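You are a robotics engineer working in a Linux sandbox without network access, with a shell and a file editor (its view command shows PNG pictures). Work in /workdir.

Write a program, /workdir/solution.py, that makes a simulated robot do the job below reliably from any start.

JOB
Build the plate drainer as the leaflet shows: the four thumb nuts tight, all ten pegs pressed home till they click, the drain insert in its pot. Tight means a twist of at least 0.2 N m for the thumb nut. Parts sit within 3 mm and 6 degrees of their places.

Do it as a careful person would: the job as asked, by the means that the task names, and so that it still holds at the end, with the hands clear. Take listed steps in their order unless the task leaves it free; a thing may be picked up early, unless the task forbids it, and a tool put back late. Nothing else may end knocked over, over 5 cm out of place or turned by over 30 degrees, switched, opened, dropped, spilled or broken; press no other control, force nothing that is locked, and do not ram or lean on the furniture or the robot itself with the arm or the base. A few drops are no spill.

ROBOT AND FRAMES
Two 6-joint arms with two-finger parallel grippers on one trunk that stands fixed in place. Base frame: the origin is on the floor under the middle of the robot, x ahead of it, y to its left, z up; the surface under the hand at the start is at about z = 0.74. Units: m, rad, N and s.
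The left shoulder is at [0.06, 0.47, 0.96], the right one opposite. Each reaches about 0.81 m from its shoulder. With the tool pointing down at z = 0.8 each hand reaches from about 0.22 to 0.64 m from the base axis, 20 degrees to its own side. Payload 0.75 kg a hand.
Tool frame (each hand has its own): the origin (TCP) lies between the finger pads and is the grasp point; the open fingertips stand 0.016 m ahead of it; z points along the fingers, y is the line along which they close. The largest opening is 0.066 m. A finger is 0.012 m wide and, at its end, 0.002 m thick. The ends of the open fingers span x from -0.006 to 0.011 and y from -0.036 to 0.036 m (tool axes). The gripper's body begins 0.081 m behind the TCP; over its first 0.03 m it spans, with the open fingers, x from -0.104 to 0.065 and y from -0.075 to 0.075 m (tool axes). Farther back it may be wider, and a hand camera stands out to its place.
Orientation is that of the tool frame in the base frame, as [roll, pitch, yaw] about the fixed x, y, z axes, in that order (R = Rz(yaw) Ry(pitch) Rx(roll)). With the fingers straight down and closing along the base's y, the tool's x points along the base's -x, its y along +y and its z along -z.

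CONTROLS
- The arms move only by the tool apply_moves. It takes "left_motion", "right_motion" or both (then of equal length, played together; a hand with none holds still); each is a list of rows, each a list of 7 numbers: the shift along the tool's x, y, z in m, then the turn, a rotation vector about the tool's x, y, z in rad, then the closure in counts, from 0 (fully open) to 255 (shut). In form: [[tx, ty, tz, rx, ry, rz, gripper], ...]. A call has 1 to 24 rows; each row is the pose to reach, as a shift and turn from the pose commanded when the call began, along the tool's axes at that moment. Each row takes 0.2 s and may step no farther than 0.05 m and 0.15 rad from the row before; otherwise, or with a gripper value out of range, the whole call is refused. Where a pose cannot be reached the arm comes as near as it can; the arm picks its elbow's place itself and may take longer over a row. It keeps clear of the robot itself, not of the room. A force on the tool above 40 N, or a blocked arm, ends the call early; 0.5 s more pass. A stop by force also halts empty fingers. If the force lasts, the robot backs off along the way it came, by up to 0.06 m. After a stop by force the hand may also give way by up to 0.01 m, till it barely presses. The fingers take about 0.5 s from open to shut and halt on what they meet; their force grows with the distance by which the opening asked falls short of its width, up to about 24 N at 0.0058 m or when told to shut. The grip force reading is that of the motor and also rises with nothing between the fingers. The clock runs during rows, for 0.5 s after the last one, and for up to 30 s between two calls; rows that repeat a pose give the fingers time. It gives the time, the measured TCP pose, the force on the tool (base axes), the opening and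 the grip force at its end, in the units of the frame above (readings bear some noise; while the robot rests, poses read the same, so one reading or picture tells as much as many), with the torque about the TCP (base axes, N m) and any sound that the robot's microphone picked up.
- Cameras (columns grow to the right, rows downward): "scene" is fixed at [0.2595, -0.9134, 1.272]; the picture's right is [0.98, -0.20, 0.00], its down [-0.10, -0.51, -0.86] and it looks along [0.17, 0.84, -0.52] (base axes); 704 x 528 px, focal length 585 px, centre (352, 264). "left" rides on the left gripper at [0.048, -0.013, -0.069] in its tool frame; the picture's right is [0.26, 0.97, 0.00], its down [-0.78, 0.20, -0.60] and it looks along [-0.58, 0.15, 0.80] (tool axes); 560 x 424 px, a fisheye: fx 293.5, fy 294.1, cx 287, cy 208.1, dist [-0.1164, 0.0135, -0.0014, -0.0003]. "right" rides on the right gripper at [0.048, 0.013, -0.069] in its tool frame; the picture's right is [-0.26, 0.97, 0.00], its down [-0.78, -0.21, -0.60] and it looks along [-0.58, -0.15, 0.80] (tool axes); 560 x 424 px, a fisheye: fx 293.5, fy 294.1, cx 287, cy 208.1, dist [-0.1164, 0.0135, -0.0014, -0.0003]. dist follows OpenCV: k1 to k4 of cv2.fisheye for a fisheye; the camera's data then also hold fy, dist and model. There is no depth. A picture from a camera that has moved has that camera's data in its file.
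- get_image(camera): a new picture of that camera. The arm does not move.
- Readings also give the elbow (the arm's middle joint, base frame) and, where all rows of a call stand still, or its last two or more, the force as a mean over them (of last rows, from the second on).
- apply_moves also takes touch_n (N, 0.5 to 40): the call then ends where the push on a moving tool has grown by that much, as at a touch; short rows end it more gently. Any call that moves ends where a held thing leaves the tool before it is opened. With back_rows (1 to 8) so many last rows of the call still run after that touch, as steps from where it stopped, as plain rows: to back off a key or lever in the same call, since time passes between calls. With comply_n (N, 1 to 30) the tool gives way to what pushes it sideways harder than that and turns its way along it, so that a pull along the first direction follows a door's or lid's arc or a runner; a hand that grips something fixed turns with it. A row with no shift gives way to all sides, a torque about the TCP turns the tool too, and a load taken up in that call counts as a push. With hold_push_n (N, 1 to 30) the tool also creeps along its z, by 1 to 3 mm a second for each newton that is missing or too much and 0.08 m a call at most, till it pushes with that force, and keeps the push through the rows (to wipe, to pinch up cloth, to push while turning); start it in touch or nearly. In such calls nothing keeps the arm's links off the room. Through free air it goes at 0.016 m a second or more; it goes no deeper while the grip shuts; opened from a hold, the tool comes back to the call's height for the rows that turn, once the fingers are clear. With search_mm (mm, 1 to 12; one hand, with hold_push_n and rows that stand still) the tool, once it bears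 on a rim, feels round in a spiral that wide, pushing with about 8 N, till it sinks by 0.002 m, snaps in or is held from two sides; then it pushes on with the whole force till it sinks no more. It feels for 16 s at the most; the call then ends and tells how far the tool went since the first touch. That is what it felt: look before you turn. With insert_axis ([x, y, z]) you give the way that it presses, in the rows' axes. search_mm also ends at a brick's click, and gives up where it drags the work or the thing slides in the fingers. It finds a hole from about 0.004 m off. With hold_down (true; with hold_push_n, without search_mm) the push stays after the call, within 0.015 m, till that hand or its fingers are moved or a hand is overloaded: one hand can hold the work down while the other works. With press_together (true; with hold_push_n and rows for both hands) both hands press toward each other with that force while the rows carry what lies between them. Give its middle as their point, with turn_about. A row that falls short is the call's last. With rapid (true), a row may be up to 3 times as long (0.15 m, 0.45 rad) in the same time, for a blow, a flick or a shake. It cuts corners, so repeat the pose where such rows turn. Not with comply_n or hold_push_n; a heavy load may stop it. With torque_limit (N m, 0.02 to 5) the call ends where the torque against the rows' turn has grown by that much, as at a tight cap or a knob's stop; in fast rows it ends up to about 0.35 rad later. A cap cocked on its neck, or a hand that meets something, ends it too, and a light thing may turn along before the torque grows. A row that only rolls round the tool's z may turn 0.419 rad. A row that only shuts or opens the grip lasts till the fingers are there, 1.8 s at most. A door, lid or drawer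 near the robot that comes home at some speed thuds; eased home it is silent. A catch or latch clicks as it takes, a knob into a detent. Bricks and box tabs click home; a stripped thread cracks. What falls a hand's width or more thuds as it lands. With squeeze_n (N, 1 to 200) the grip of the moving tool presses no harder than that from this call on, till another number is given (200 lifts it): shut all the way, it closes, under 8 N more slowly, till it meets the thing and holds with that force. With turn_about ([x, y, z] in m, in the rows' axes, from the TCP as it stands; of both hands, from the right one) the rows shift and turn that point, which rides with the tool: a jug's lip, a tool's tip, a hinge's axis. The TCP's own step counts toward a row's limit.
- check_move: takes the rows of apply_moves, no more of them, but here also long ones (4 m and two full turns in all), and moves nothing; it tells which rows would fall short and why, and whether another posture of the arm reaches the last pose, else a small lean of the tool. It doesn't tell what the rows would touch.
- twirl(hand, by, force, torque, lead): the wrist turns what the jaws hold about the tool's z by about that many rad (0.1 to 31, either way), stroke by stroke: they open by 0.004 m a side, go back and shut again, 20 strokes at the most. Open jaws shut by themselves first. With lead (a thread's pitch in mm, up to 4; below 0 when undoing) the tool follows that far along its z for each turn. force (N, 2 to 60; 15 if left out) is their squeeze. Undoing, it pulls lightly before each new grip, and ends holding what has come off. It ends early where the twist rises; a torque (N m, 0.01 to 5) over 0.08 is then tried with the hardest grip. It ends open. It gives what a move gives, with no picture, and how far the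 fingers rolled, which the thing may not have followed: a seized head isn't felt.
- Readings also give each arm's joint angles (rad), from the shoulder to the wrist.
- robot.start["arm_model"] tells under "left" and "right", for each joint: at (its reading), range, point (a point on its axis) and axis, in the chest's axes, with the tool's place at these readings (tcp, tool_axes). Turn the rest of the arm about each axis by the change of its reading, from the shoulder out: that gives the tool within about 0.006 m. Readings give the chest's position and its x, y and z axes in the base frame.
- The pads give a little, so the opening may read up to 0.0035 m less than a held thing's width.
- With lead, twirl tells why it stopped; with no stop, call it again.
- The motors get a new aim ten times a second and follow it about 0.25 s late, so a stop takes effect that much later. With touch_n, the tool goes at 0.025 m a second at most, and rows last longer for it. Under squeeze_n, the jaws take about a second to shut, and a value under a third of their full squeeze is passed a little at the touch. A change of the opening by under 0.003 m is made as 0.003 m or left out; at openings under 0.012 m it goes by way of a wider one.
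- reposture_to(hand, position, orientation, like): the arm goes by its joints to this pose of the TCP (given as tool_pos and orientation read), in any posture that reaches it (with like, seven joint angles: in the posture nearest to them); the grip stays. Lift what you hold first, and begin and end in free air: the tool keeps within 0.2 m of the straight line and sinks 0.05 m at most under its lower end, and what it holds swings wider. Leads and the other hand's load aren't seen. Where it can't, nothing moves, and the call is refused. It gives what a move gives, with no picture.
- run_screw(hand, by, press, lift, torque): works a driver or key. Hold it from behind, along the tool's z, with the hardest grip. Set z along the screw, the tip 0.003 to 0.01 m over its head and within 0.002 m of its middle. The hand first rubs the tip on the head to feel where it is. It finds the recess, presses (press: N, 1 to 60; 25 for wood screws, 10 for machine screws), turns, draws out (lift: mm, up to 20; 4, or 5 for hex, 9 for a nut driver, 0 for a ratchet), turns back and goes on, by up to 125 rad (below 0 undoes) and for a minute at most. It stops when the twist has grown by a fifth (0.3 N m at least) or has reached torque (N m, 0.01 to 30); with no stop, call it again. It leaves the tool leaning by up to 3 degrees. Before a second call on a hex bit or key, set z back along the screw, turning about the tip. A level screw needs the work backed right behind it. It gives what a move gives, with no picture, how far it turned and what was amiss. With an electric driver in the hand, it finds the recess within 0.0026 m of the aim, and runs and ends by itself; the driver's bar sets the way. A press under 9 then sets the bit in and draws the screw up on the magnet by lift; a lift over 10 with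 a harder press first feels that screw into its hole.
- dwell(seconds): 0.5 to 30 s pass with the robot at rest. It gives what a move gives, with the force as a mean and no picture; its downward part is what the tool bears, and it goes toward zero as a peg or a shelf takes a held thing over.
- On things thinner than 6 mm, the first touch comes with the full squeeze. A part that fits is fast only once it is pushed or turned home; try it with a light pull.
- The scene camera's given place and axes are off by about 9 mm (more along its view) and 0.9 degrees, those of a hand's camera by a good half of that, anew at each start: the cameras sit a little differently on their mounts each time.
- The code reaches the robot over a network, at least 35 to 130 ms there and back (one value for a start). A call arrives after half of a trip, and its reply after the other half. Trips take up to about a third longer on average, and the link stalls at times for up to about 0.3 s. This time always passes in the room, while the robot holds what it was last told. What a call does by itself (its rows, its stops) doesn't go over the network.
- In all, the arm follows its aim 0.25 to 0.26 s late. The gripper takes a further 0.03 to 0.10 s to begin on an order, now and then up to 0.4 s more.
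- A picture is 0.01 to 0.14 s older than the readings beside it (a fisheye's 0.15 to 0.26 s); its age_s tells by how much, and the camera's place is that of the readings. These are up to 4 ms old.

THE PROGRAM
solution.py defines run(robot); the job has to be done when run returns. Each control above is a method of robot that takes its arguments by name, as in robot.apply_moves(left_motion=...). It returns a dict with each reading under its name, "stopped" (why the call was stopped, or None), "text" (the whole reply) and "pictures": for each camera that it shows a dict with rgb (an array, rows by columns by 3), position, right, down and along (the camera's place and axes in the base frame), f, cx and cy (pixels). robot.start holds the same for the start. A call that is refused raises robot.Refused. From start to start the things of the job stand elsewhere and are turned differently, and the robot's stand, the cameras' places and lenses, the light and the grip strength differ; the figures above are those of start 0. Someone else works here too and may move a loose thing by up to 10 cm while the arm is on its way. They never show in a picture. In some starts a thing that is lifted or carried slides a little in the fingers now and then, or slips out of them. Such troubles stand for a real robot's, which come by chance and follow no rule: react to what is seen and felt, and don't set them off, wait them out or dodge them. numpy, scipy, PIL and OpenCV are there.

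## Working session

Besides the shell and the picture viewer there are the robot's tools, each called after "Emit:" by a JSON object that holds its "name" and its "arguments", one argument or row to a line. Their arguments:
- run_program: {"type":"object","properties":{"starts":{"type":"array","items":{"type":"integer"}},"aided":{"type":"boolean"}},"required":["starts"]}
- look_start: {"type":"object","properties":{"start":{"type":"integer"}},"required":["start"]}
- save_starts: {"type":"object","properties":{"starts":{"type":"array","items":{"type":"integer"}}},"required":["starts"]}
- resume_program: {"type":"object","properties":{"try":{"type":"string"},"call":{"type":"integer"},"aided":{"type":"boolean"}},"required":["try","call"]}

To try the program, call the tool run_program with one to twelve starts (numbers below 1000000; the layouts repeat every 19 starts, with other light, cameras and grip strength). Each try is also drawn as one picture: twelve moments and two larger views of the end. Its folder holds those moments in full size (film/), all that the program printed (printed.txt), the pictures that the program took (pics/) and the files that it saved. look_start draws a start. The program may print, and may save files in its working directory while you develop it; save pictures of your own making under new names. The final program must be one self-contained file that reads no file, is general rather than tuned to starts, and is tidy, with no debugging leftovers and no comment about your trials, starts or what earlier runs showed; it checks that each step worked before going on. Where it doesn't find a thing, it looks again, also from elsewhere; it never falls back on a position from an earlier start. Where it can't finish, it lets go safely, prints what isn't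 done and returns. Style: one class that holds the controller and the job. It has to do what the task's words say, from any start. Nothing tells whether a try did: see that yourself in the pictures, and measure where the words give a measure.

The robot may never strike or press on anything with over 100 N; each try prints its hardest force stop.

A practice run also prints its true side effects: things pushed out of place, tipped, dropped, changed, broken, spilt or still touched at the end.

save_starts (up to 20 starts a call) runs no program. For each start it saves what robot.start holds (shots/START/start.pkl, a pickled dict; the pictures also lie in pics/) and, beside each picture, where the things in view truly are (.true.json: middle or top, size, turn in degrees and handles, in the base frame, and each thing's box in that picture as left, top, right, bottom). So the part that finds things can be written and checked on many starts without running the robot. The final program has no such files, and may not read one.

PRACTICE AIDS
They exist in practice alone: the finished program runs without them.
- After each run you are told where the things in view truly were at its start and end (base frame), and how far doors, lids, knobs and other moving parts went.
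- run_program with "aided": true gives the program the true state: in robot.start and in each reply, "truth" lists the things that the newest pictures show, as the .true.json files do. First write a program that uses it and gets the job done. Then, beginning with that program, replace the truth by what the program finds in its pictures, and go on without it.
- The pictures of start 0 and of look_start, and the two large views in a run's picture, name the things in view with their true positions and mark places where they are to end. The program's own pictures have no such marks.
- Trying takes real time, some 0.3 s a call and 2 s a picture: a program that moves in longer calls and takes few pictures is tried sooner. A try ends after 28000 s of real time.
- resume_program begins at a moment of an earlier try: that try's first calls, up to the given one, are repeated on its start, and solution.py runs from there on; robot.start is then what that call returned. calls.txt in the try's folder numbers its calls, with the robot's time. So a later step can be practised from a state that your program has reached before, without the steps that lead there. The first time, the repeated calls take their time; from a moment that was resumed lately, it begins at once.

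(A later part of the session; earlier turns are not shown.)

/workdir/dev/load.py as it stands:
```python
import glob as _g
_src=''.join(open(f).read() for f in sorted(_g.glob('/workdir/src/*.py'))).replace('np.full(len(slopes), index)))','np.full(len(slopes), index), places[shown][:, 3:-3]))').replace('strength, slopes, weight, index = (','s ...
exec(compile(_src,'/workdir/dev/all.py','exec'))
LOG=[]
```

```bash
cd /workdir && awk '/CHECKPOINT 110/,/CHECKPOINT 255/' runs/055_start60/log.txt | grep -v ' e(' | grep -v travel | grep -v wiggle | cut -c1-170 | head -220
```

```text
CHECKPOINT 110 t 174 wall 353
> install right bearer
  > pick bearer@(348.3,543.7,747.3) l0 left a0.26 r0.0 o44 c3.3
      #111 178.6 app R19 (290.5,-419.5,1018.4) s0.350 q5=0.22 F[7, 2, 2] Tz-0.02 w19.8
      #112 182.7 app L17 (372.8,536.1,799.4) s0.368 q5=0.34 F[-1, -1, 3] Tz0.03 w65.5
    look #113
    - sight_loose bearer@(348.3,543.7,747.3) l0 = None [1 fits s0.95 n159 d(-0.3,-0.2,-0.2) r(-0.6,-1.2,-1.6)]
    #114 184.2 app L3 (373.8,536.0,787.4) s0.368 q5=0.34 F[3, 0, 3] Tz-0.03 w43.5
    #115 185.7 app L4 (373.4,535.8,758.0) s0.367 q5=0.33 F[3, 1, 4] Tz-0.02 w43.5
    #116 186.6 app L1 (372.9,536.0,757.2) s0.366 q5=0.32 F[2, 0, 2] Tz0.03 w25.0
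    #117 188.2 app L5 (370.8,535.3,780.8) s0.366 q5=0.33 F[-2, 1, -7] Tz-0.01 w25.0
  < pick True
  > fit_in left right bearer
    > start left right bearer
        #118 193.0 app L20 (439.8,115.6,820.3) s0.515 q5=1.60 F[-8, 9, 1] Tz-0.02 w25.0
        #119 195.4 app L9 (357.1,-11.8,828.4) s0.545 q5=1.96 F[-4, 8, 1] Tz-0.04 w25.0
      > line_up left right bearer (356.4,-46.0,764.0)l14 None
        #120 197.0 app L4 (357.6,-13.0,817.6) s0.545 q5=1.96 F[2, -3, 4] Tz-0.05 w25.0
        look #121
        - sight_held left False = True [1 fits s0.79 n142 d(0.3,0.2,0.4) r(-5.6,-4.2,3.3)]
          - sight_base  = (382.1,18.8,740.4)l0 [1 fits s0.83 n195 d(-0.8,-1.0,0.4) r(0.7,-1.2,0.4)]
        - aim right bearer = (381.6,-47.2,754.3)l0 [1 fits s0.83 n195 d(-0.8,-1.0,0.4) r(0.7,-1.2,0.4)]
        #122 198.8 app L5 (355.4,-46.9,813.4) s0.575 q5=1.95 F[-8, 17, 0] Tz-0.00 w25.0
      < line_up (355.1,-47.0,764.5)l15
      > enter left right bearer (355.1,-47.0,764.5)l15 -0.0004 -0
        #123 199.9 app L2 (356.3,-49.7,815.9) s0.576 q5=1.94 F[-6, 12, -2] Tz0.00 w25.0
        #124 201.3 app L4 (355.8,-48.1,806.4) s0.576 q5=1.94 F[4, -9, 8] Tz-0.02 w25.0
      < enter False
      #125 202.6 app L3 (357.4,-49.0,816.7) s0.574 q5=1.95 F[6, -12, -3] Tz0.01 w25.0
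      > line_up left right bearer (355.1,-47.0,764.5)l15 None
        #126 204.6 app L7 (356.9,-13.2,818.1) s0.544 q5=1.94 F[6, -14, -3] Tz-0.02 w25.0
        look #127
        - sight_held left False = True [1 fits s0.80 n142 d(0.1,-0.0,-0.1) r(-2.0,-1.1,0.1)]
          - sight_base  = (381.9,19.0,740.3)l0 [1 fits s0.81 n192 d(-0.3,0.2,0.3) r(0.6,-1.2,1.7)]
        - aim right bearer = (381.5,-47.0,754.3)l0 [1 fits s0.81 n192 d(-0.3,0.2,0.3) r(0.6,-1.2,1.7)]
        #128 206.5 app L5 (353.7,-44.5,813.2) s0.571 q5=1.94 F[-7, 16, 0] Tz0.02 w25.0
      < line_up (354.8,-46.9,764.3)l15
      > enter left right bearer (354.8,-46.9,764.3)l15 -0.0004 -0
        #129 207.6 app L2 (355.6,-48.4,812.1) s0.571 q5=1.93 F[5, -14, -1] Tz0.01 w25.0
        #130 209.1 app L4 (355.5,-46.5,805.5) s0.571 q5=1.93 F[1, 0, 5] Tz0.01 w25.0
      < enter False
      #131 210.3 app L3 (356.0,-48.9,815.2) s0.571 q5=1.93 F[3, -9, -4] Tz0.02 w25.0
      > line_up left right bearer (354.8,-46.9,764.3)l15 None
        #132 212.4 app L7 (355.8,-12.8,817.1) s0.544 q5=1.93 F[7, -15, -2] Tz-0.03 w25.0
        look #133
        - sight_held left False = True [1 fits s0.80 n142 d(-0.1,-0.0,0.1) r(-1.9,-11.5,-1.3)]
          - sight_base  = (381.9,18.4,740.4)l0 [1 fits s0.84 n197 d(-0.0,-0.5,0.4) r(0.2,-1.3,0.9)]
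        - aim right bearer = (381.5,-47.6,754.4)l0 [1 fits s0.84 n197 d(-0.0,-0.5,0.4) r(0.2,-1.3,0.9)]
        #134 214.3 app L5 (354.1,-46.2,812.9) s0.573 q5=1.93 F[-8, 16, 0] Tz-0.01 w25.0
      < line_up (354.8,-47.4,764.3)l15
      > enter left right bearer (354.8,-47.4,764.3)l15 -0.0015 -0
        #135 215.3 app L2 (356.4,-48.7,813.3) s0.573 q5=1.93 F[0, 1, -2] Tz-0.01 w25.0
        #136 216.8 app L4 (355.3,-45.9,802.1) s0.573 q5=1.93 F[2, -4, 3] Tz-0.01 w25.0
      < enter True
      > lodge left right bearer (354.8,-47.4,764.3)l15
        > sink left (354.8,-47.4,764.3)l15
          #137 218.3 app L4 (355.6,-47.0,793.2) s0.571 q5=1.91 F[2, -7, 14] Tz0.01 w25.0
            #138 221.5 app L13 (355.6,-47.0,793.3) s0.572 q5=1.91 F[-6, 10, 9] Tz-0.02 w25.0
          #139 223.0 app L4 (356.6,-48.3,793.2) s0.573 q5=1.91 F[-10, 17, 16] Tz-0.02 w25.0
            #140 226.3 app L13 (358.5,-50.5,791.6) s0.574 q5=1.91 F[-5, 7, 16] Tz0.00 w25.0
          #141 227.7 app L4 (358.6,-50.8,791.5) s0.575 q5=1.91 F[-12, 23, 16] Tz0.04 w25.0
            #142 231.0 app L13 (360.2,-52.5,789.9) s0.578 q5=1.92 F[-8, 12, 13] Tz-0.02 w25.0
          #143 232.5 app L4 (361.4,-54.4,789.6) s0.579 q5=1.92 F[-13, 25, 16] Tz-0.11 w25.0
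            #144 235.7 app L13 (363.0,-55.4,787.7) s0.581 q5=1.92 F[-4, 4, 16] Tz-0.10 w25.0
          #145 237.2 app L4 (363.3,-55.6,787.4) s0.583 q5=1.93 F[-15, 29, 17] Tz-0.09 w25.0
            #146 240.4 app L13 (365.3,-56.7,784.9) s0.586 q5=1.93 F[-1, -2, 17] Tz-0.11 w25.7
          #147 241.9 app L4 (366.8,-56.4,781.6) s0.584 q5=1.93 F[-2, 1, 16] Tz-0.07 w25.3
            #148 245.1 app L13 (367.2,-56.1,780.3) s0.584 q5=1.93 F[-2, 2, 14] Tz-0.07 w25.0
        < sink False
      < lodge False
      #149 247.2 app L7 (367.4,-56.3,813.6) s0.587 q5=1.95 F[-1, 1, -5] Tz-0.01 w25.0
      > line_up left right bearer (354.8,-47.4,764.3)l15 None
        #150 249.5 app L8 (355.4,-12.6,817.3) s0.542 q5=1.92 F[7, -13, -2] Tz-0.00 w25.0
        look #151
        - sight_held left False = False [9 fits s0.30 n158 d(-6.4,1.1,8.0) r(-15.2,-124.7,-0.6)]
        #152 251.2 app L4 (354.8,-11.1,826.3) s0.544 q5=1.93 F[-2, 4, 1] Tz0.01 w25.0
        look #153
        - sight_held left False = False [9 fits s0.29 n156 d(-6.3,1.1,8.2) r(-16.3,-119.2,-1.1)]
        #154 252.9 app L4 (356.2,-14.5,839.1) s0.547 q5=1.94 F[-4, 6, 0] Tz0.02 w25.0
        look #155
        - sight_held left False = False [9 fits s0.26 n157 d(-6.4,1.1,8.0) r(-15.7,-125.7,-0.0)]
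          - sight_base  = (386.7,10.0,741.5)l0 [1 fits s0.63 n224 d(4.9,-8.5,1.5) r(-1.3,0.6,7.5)]
        - aim right bearer = (386.9,-56.0,755.6)l0 [1 fits s0.63 n224 d(4.9,-8.5,1.5) r(-1.3,0.6,7.5)]
        #156 254.4 app L3 (359.4,-20.3,840.9) s0.556 q5=1.94 F[-7, 14, 0] Tz0.01 w25.0
        look #157
        - sight_held left False = False [9 fits s0.27 n150 d(-2.3,0.5,-3.2) r(-5.1,110.4,-10.2)]
          - sight_base  = (387.1,9.4,739.8)l0 [1 fits s0.78 n210 d(0.3,-0.6,-0.2) r(-1.2,-0.9,2.3)]
        - aim right bearer = (387.4,-56.6,753.9)l0 [1 fits s0.78 n210 d(0.3,-0.6,-0.2) r(-1.2,-0.9,2.3)]
        #158 256.6 app L6 (361.2,-55.7,812.4) s0.586 q5=1.94 F[-8, 18, 0] Tz0.00 w25.0
      < line_up (360.6,-56.8,763.8)l15
      > enter left right bearer (360.6,-56.8,763.8)l15 0.0007 0
        #159 257.6 app L2 (360.8,-59.0,812.9) s0.586 q5=1.94 F[-3, 9, -2] Tz-0.03 w25.0
        #160 258.7 app L2 (360.6,-59.2,813.0) s0.586 q5=1.94 F[6, -12, -1] Tz-0.00 w25.0
        #161 259.7 app L2 (360.5,-59.1,812.9) s0.586 q5=1.94 F[4, -11, 0] Tz-0.02 w25.0
        #162 260.8 app L2 (359.7,-57.4,810.0) s0.585 q5=1.94 F[-1, 2, -2] Tz0.03 w25.0
        #163 261.8 app L2 (360.3,-59.3,810.2) s0.585 q5=1.94 F[5, -11, 0] Tz-0.03 w25.0
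        #164 263.1 app L3 (357.8,-56.5,799.2) s0.585 q5=1.94 F[-6, 13, 1] Tz-0.02 w25.0
      < enter True
      > lodge left right bearer (360.6,-56.8,763.8)l15
        > sink left (360.6,-56.8,763.8)l15
          #165 264.6 app L4 (359.3,-59.7,793.0) s0.583 q5=1.92 F[5, -12, 13] Tz0.02 w25.0
            #166 267.9 app L13 (359.6,-60.2,793.0) s0.583 q5=1.91 F[0, 1, 10] Tz0.06 w25.0
          #167 269.3 app L4 (361.5,-63.6,793.0) s0.587 q5=1.92 F[-10, 17, 11] Tz-0.02 w25.0
            #168 272.5 app L13 (362.6,-64.8,789.2) s0.587 q5=1.92 F[8, -19, 10] Tz0.03 w23.5
          #169 274.0 app L4 (364.3,-68.1,788.7) s0.592 q5=1.93 F[-9, 16, 9] Tz0.00 w23.5
            #170 277.2 app L13 (364.8,-68.4,788.3) s0.593 q5=1.94 F[-3, 4, 8] Tz0.06 w23.5
          #171 278.7 app L4 (363.5,-71.4,775.8) s0.596 q5=1.94 F[-8, 16, 2] Tz0.01 w23.5
          #172 280.1 app L4 (365.5,-72.0,770.6) s0.598 q5=1.94 F[-3, 7, 9] Tz0.10 w23.5
            #173 283.4 app L13 (365.8,-72.5,770.6) s0.598 q5=1.94 F[5, -8, 13] Tz0.13 w23.0
        < sink False
      < lodge False
      #174 285.9 app L9 (365.4,-72.2,813.5) s0.600 q5=1.96 F[1, 0, -4] Tz-0.01 w23.0
      > line_up left right bearer (360.6,-56.8,763.8)l15 None
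        #175 288.3 app L9 (361.1,-21.7,817.3) s0.554 q5=1.92 F[7, -16, -3] Tz-0.01 w23.0
        look #176
        - sight_held left False = False [9 fits s0.22 n135 d(-5.5,0.9,2.7) r(-10.8,-97.6,6.7)]
        #177 290.1 app L4 (358.1,-19.9,823.7) s0.554 q5=1.93 F[-5, 11, -1] Tz-0.00 w23.0
        look #178
        - sight_held left False = False [9 fits s0.22 n135 d(-5.4,0.9,2.8) r(-10.8,-99.1,6.0)]
        #179 292.1 app L5 (359.6,-21.6,839.2) s0.555 q5=1.94 F[-6, 11, 1] Tz-0.03 w23.0
        look #180
        - sight_held left False = False [9 fits s0.22 n135 d(-5.4,0.9,2.9) r(-11.1,-99.5,7.0)]
          - sight_base  = (387.1,9.5,739.7)l0 [1 fits s0.73 n209 d(0.1,0.2,-0.3) r(-0.9,-0.7,-0.6)]
        - aim right bearer = (387.4,-56.4,753.8)l0 [1 fits s0.73 n209 d(0.1,0.2,-0.3) r(-0.9,-0.7,-0.6)]
        #181 294.2 app L6 (360.2,-54.7,810.8) s0.584 q5=1.94 F[-8, 18, 0] Tz0.02 w23.0
      < line_up (360.7,-56.6,763.7)l15
      > enter left right bearer (360.7,-56.6,763.7)l15 -0.0004 -0
        #182 295.2 app L2 (361.9,-59.0,811.0) s0.584 q5=1.93 F[3, -7, 0] Tz0.02 w23.0
        #183 296.3 app L2 (361.2,-57.5,811.0) s0.584 q5=1.93 F[-1, 2, -1] Tz-0.03 w23.0
        #184 297.9 app L4 (358.8,-55.5,799.6) s0.583 q5=1.93 F[-2, 4, 1] Tz-0.03 w23.0
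      < enter True
      > lodge left right bearer (360.7,-56.6,763.7)l15
        > sink left (360.7,-56.6,763.7)l15
          #185 299.4 app L4 (359.6,-57.2,789.4) s0.582 q5=1.92 F[4, -10, 10] Tz-0.03 w23.0
          #186 300.8 app L4 (360.9,-61.0,788.9) s0.582 q5=1.91 F[-7, 12, 12] Tz0.02 w23.0
            #187 304.0 app L13 (362.4,-62.5,788.7) s0.584 q5=1.92 F[0, -2, 10] Tz0.03 w23.0
          #188 305.5 app L4 (364.5,-65.9,788.5) s0.589 q5=1.93 F[-8, 16, 12] Tz-0.02 w23.0
            #189 308.7 app L13 (365.0,-66.5,788.3) s0.590 q5=1.93 F[-4, 5, 11] Tz0.03 w23.0
          #190 310.2 app L4 (366.5,-70.0,787.9) s0.595 q5=1.94 F[-10, 16, 9] Tz0.01 w23.0
            #191 313.4 app L13 (363.4,-67.4,772.7) s0.595 q5=1.95 F[-8, 17, 2] Tz0.04 w22.7
          #192 314.9 app L4 (365.4,-67.7,770.5) s0.594 q5=1.94 F[-7, 15, 12] Tz0.09 w22.7
            #193 318.1 app L13 (365.7,-67.7,770.4) s0.594 q5=1.93 F[1, -2, 13] Tz0.13 w22.7
        < sink False
      < lodge False
      #194 320.6 app L9 (364.4,-67.6,814.3) s0.595 q5=1.95 F[4, -8, -5] Tz-0.03 w22.7
      > line_up left right bearer (360.7,-56.6,763.7)l15 None
        #195 322.9 app L8 (359.7,-21.2,818.0) s0.553 q5=1.92 F[7, -16, -2] Tz-0.04 w22.7
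        look #196
        - sight_held left False = False [9 fits s0.23 n133 d(-5.3,1.0,2.9) r(-11.5,-95.5,6.5)]
        #197 324.6 app L4 (358.8,-20.3,826.7) s0.555 q5=1.93 F[-7, 14, -1] Tz0.01 w22.7
        look #198
        - sight_held left False = False [9 fits s0.21 n135 d(-5.9,1.0,2.3) r(-11.6,-113.6,5.8)]
        #199 326.3 app L4 (360.6,-23.4,838.5) s0.557 q5=1.94 F[-7, 15, 1] Tz-0.03 w22.7
        look #200
        - sight_held left False = False [9 fits s0.21 n132 d(2.3,1.0,2.6) r(-9.7,-115.5,6.9)]
          - sight_base  = (387.0,13.3,739.8)l0 [1 fits s0.69 n189 d(-0.2,3.7,-0.2) r(1.4,-0.3,-0.9)]
        - aim right bearer = (387.2,-52.8,753.7)l0 [1 fits s0.69 n189 d(-0.2,3.7,-0.2) r(1.4,-0.3,-0.9)]
        #201 328.2 app L5 (360.4,-50.9,811.5) s0.582 q5=1.94 F[-9, 18, 0] Tz-0.03 w22.7
      < line_up (360.5,-52.9,763.6)l15
      > enter left right bearer (360.5,-52.9,763.6)l15 -0.0027 -0
        #202 329.2 app L2 (364.7,-54.9,813.5) s0.582 q5=1.94 F[5, -12, -1] Tz-0.07 w22.7
        #203 330.3 app L2 (363.9,-51.6,812.8) s0.582 q5=1.94 F[-4, 11, -2] Tz-0.02 w22.7
        #204 331.4 app L2 (364.3,-54.3,814.5) s0.582 q5=1.94 F[-5, 11, -1] Tz-0.02 w22.7
        #205 332.8 app L4 (360.9,-50.0,796.6) s0.581 q5=1.94 F[-6, 14, 1] Tz-0.01 w22.7
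      < enter True
      > lodge left right bearer (360.5,-52.9,763.6)l15
        > sink left (360.5,-52.9,763.6)l15
          #206 334.3 app L4 (363.5,-53.2,788.6) s0.579 q5=1.92 F[2, -6, 8] Tz-0.00 w22.7
            #207 337.6 app L13 (363.4,-53.5,788.3) s0.578 q5=1.92 F[5, -10, 9] Tz-0.01 w22.7
          #208 339.0 app L4 (365.1,-56.6,788.2) s0.581 q5=1.92 F[-9, 15, 8] Tz0.03 w22.7
            #209 342.3 app L13 (366.4,-57.7,787.6) s0.583 q5=1.93 F[6, -12, 14] Tz0.05 w22.7
          #210 343.8 app L4 (367.4,-60.6,787.5) s0.586 q5=1.93 F[-9, 16, 9] Tz0.01 w22.7
            #211 347.0 app L13 (368.5,-62.1,787.1) s0.589 q5=1.94 F[4, -14, 14] Tz0.04 w22.7
          #212 348.5 app L4 (371.3,-66.6,784.9) s0.592 q5=1.94 F[-7, 11, 6] Tz-0.03 w22.7
            #213 351.7 app L13 (369.1,-65.8,776.9) s0.593 q5=1.94 F[4, -14, 3] Tz-0.18 w22.2
          #214 353.2 app L4 (369.1,-67.0,771.3) s0.595 q5=1.94 F[-11, 22, 9] Tz-0.00 w22.2
            #215 356.4 app L13 (369.1,-67.0,771.2) s0.596 q5=1.94 F[-6, 12, 9] Tz0.04 w22.2
        < sink False
      < lodge False
      #216 358.9 app L9 (368.8,-68.3,816.6) s0.597 q5=1.96 F[6, -14, -3] Tz-0.01 w22.2
      > line_up left right bearer (360.5,-52.9,763.6)l15 None
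        #217 361.4 app L9 (360.6,-18.0,817.0) s0.550 q5=1.92 F[5, -12, -4] Tz-0.08 w22.2
        look #218
        - sight_held left False = False [9 fits s0.22 n123 d(-2.6,1.1,-3.9) r(-9.3,122.4,8.1)]
        #219 363.1 app L4 (359.3,-16.1,826.2) s0.551 q5=1.93 F[-4, 10, 0] Tz-0.02 w22.2
        look #220
        - sight_held left False = False [9 fits s0.19 n124 d(-1.8,1.1,-3.3) r(-9.5,134.8,9.6)]
        #221 364.8 app L4 (360.2,-17.8,839.6) s0.554 q5=1.94 F[-6, 12, -2] Tz-0.01 w22.2
        look #222
        - sight_held left False = False [9 fits s0.19 n124 d(-1.9,1.1,-3.2) r(-9.9,134.4,10.8)]
          - sight_base  = (386.8,14.5,739.8)l0 [1 fits s0.64 n204 d(-0.2,1.2,-0.2) r(0.4,-0.5,-2.9)]
        - aim right bearer = (386.8,-51.5,753.8)l0 [1 fits s0.64 n204 d(-0.2,1.2,-0.2) r(0.4,-0.5,-2.9)]
        #223 366.9 app L6 (359.2,-49.7,813.2) s0.579 q5=1.94 F[-7, 18, 0] Tz-0.01 w22.2
      < line_up (360.1,-51.5,763.7)l15
      > enter left right bearer (360.1,-51.5,763.7)l15 -0.0015 -0
        #224 368.0 app L2 (363.0,-54.0,812.4) s0.579 q5=1.94 F[6, -12, -2] Tz-0.01 w22.2
        #225 369.0 app L2 (361.9,-51.0,810.3) s0.578 q5=1.94 F[6, -11, -1] Tz-0.00 w22.2
        #226 370.1 app L2 (362.0,-51.9,809.1) s0.578 q5=1.93 F[7, -14, -1] Tz0.03 w22.2
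        #227 371.3 app L3 (360.3,-49.8,798.6) s0.578 q5=1.93 F[-4, 8, 2] Tz0.02 w22.2
      < enter True
      > lodge left right bearer (360.1,-51.5,763.7)l15
        > sink left (360.1,-51.5,763.7)l15
          #228 372.9 app L4 (360.6,-50.1,790.5) s0.578 q5=1.93 F[-1, 1, 7] Tz-0.01 w22.2
            #229 376.1 app L13 (360.7,-48.7,786.7) s0.576 q5=1.92 F[-1, 2, 7] Tz-0.01 w22.2
          #230 377.6 app L4 (362.3,-52.0,786.2) s0.577 q5=1.91 F[-4, 8, 13] Tz0.03 w22.2
            #231 380.8 app L13 (364.0,-54.1,785.2) s0.576 q5=1.91 F[-2, 1, 10] Tz0.06 w22.0
          #232 382.3 app L4 (366.3,-57.7,785.0) s0.583 q5=1.93 F[-8, 16, 12] Tz0.04 w22.0
            #233 385.6 app L13 (366.8,-58.1,784.7) s0.583 q5=1.93 F[1, -4, 12] Tz0.05 w22.0
          #234 387.0 app L4 (368.8,-62.1,784.3) s0.588 q5=1.94 F[-10, 16, 10] Tz0.04 w22.0
            #235 390.3 app L13 (369.5,-61.8,783.5) s0.588 q5=1.94 F[-3, 4, 10] Tz0.07 w22.0
          #236 391.7 app L4 (370.5,-65.7,775.9) s0.593 q5=1.95 F[-8, 15, 4] Tz-0.01 w22.0
            #237 395.0 app L13 (369.1,-64.4,770.8) s0.592 q5=1.95 F[6, -17, 8] Tz0.03 w21.7
        < sink False
      < lodge False
      #238 397.4 app L9 (367.4,-64.2,812.3) s0.594 q5=1.97 F[-1, 3, -7] Tz-0.02 w21.7
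      > line_up left right bearer (360.1,-51.5,763.7)l15 None
        #239 399.9 app L9 (358.5,-16.5,816.0) s0.549 q5=1.92 F[7, -15, -3] Tz-0.02 w21.7
        look #240
        - sight_held left False = False [9 fits s0.16 n122 d(-2.6,1.0,-3.6) r(-9.6,115.9,14.1)]
        #241 401.7 app L4 (359.1,-14.9,826.8) s0.550 q5=1.93 F[-6, 12, 1] Tz0.04 w21.7
```

```bash
cd /workdir && awk '/CHECKPOINT 110/,/CHECKPOINT 255/' runs/055_start60/log.txt | grep -v ' e(' | grep -v travel | grep -v wiggle | cut -c1-170 | tail -32; ./py dev/ov.py 055_start60 133 151 176 218 242 254 -c 3 -s .6
```

```text
        - aim right bearer = (385.8,-49.4,754.3)l0 [1 fits s0.60 n207 d(-0.6,2.1,0.4) r(1.0,-0.9,-6.8)]
        #245 405.6 app L6 (357.4,-47.4,813.6) s0.577 q5=1.94 F[-5, 13, 1] Tz-0.01 w21.7
      < line_up (359.0,-49.3,764.2)l15
      > enter left right bearer (359.0,-49.3,764.2)l15 -0.0039 -0
        #246 406.6 app L2 (363.4,-50.6,813.9) s0.577 q5=1.94 F[6, -13, -1] Tz0.01 w21.7
        #247 408.1 app L4 (362.0,-47.6,802.4) s0.576 q5=1.94 F[1, -2, 2] Tz0.04 w21.7
      < enter True
      > lodge left right bearer (359.0,-49.3,764.2)l15
        > sink left (359.0,-49.3,764.2)l15
          #248 409.6 app L4 (361.9,-45.6,789.4) s0.575 q5=1.93 F[1, -2, 2] Tz-0.03 w21.7
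          #249 411.0 app L4 (362.4,-46.8,784.0) s0.574 q5=1.93 F[-4, 7, 10] Tz0.00 w21.7
            #250 414.3 app L13 (363.2,-47.4,783.8) s0.573 q5=1.92 F[0, -1, 9] Tz-0.01 w21.7
          #251 415.7 app L4 (364.1,-46.4,771.8) s0.575 q5=1.92 F[-6, 12, 4] Tz0.02 w21.7
          #252 416.9 app L3 (364.4,-46.5,764.9) s0.575 q5=1.92 F[-5, 12, 3] Tz-0.03 w21.7
        < sink True
        > let_go left 0.038
          #253 417.8 app L1 (364.7,-47.0,764.6) s0.575 q5=1.92 F[3, -7, -1] Tz-0.01 w37.7
          #254 419.5 app L5 (359.6,-45.8,808.6) s0.574 q5=1.94 F[-1, 3, -5] Tz0.03 w37.7
        < let_go None
      < lodge True
    < start True
  < fit_in None
  > check bearer@(385.8,-49.4,755.0) l0 right bearer
      look #255
        - sight_base  = (386.9,18.0,740.5)l0 [1 fits s0.78 n219 d(0.7,1.4,0.5) r(-1.9,-1.1,-2.8)]
      - aim right bearer = (386.2,-48.0,754.6)l0 [1 fits s0.78 n219 d(0.7,1.4,0.5) r(-1.9,-1.1,-2.8)]
    - standing left bearer@(385.8,-49.4,755.0) l0 right bearer = -0.0006739 
  < check True
< install None
> bring_base 
< bring_base None
CHECKPOINT 255 t 420 wall 873Traceback (most recent call last):
  File "/workdir/dev/ov.py", line 49, in <module>
    im=overlay(D['by'][int(it)],a.z)
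               ~~~~~~~^^^^^^^^^
KeyError: 254
```

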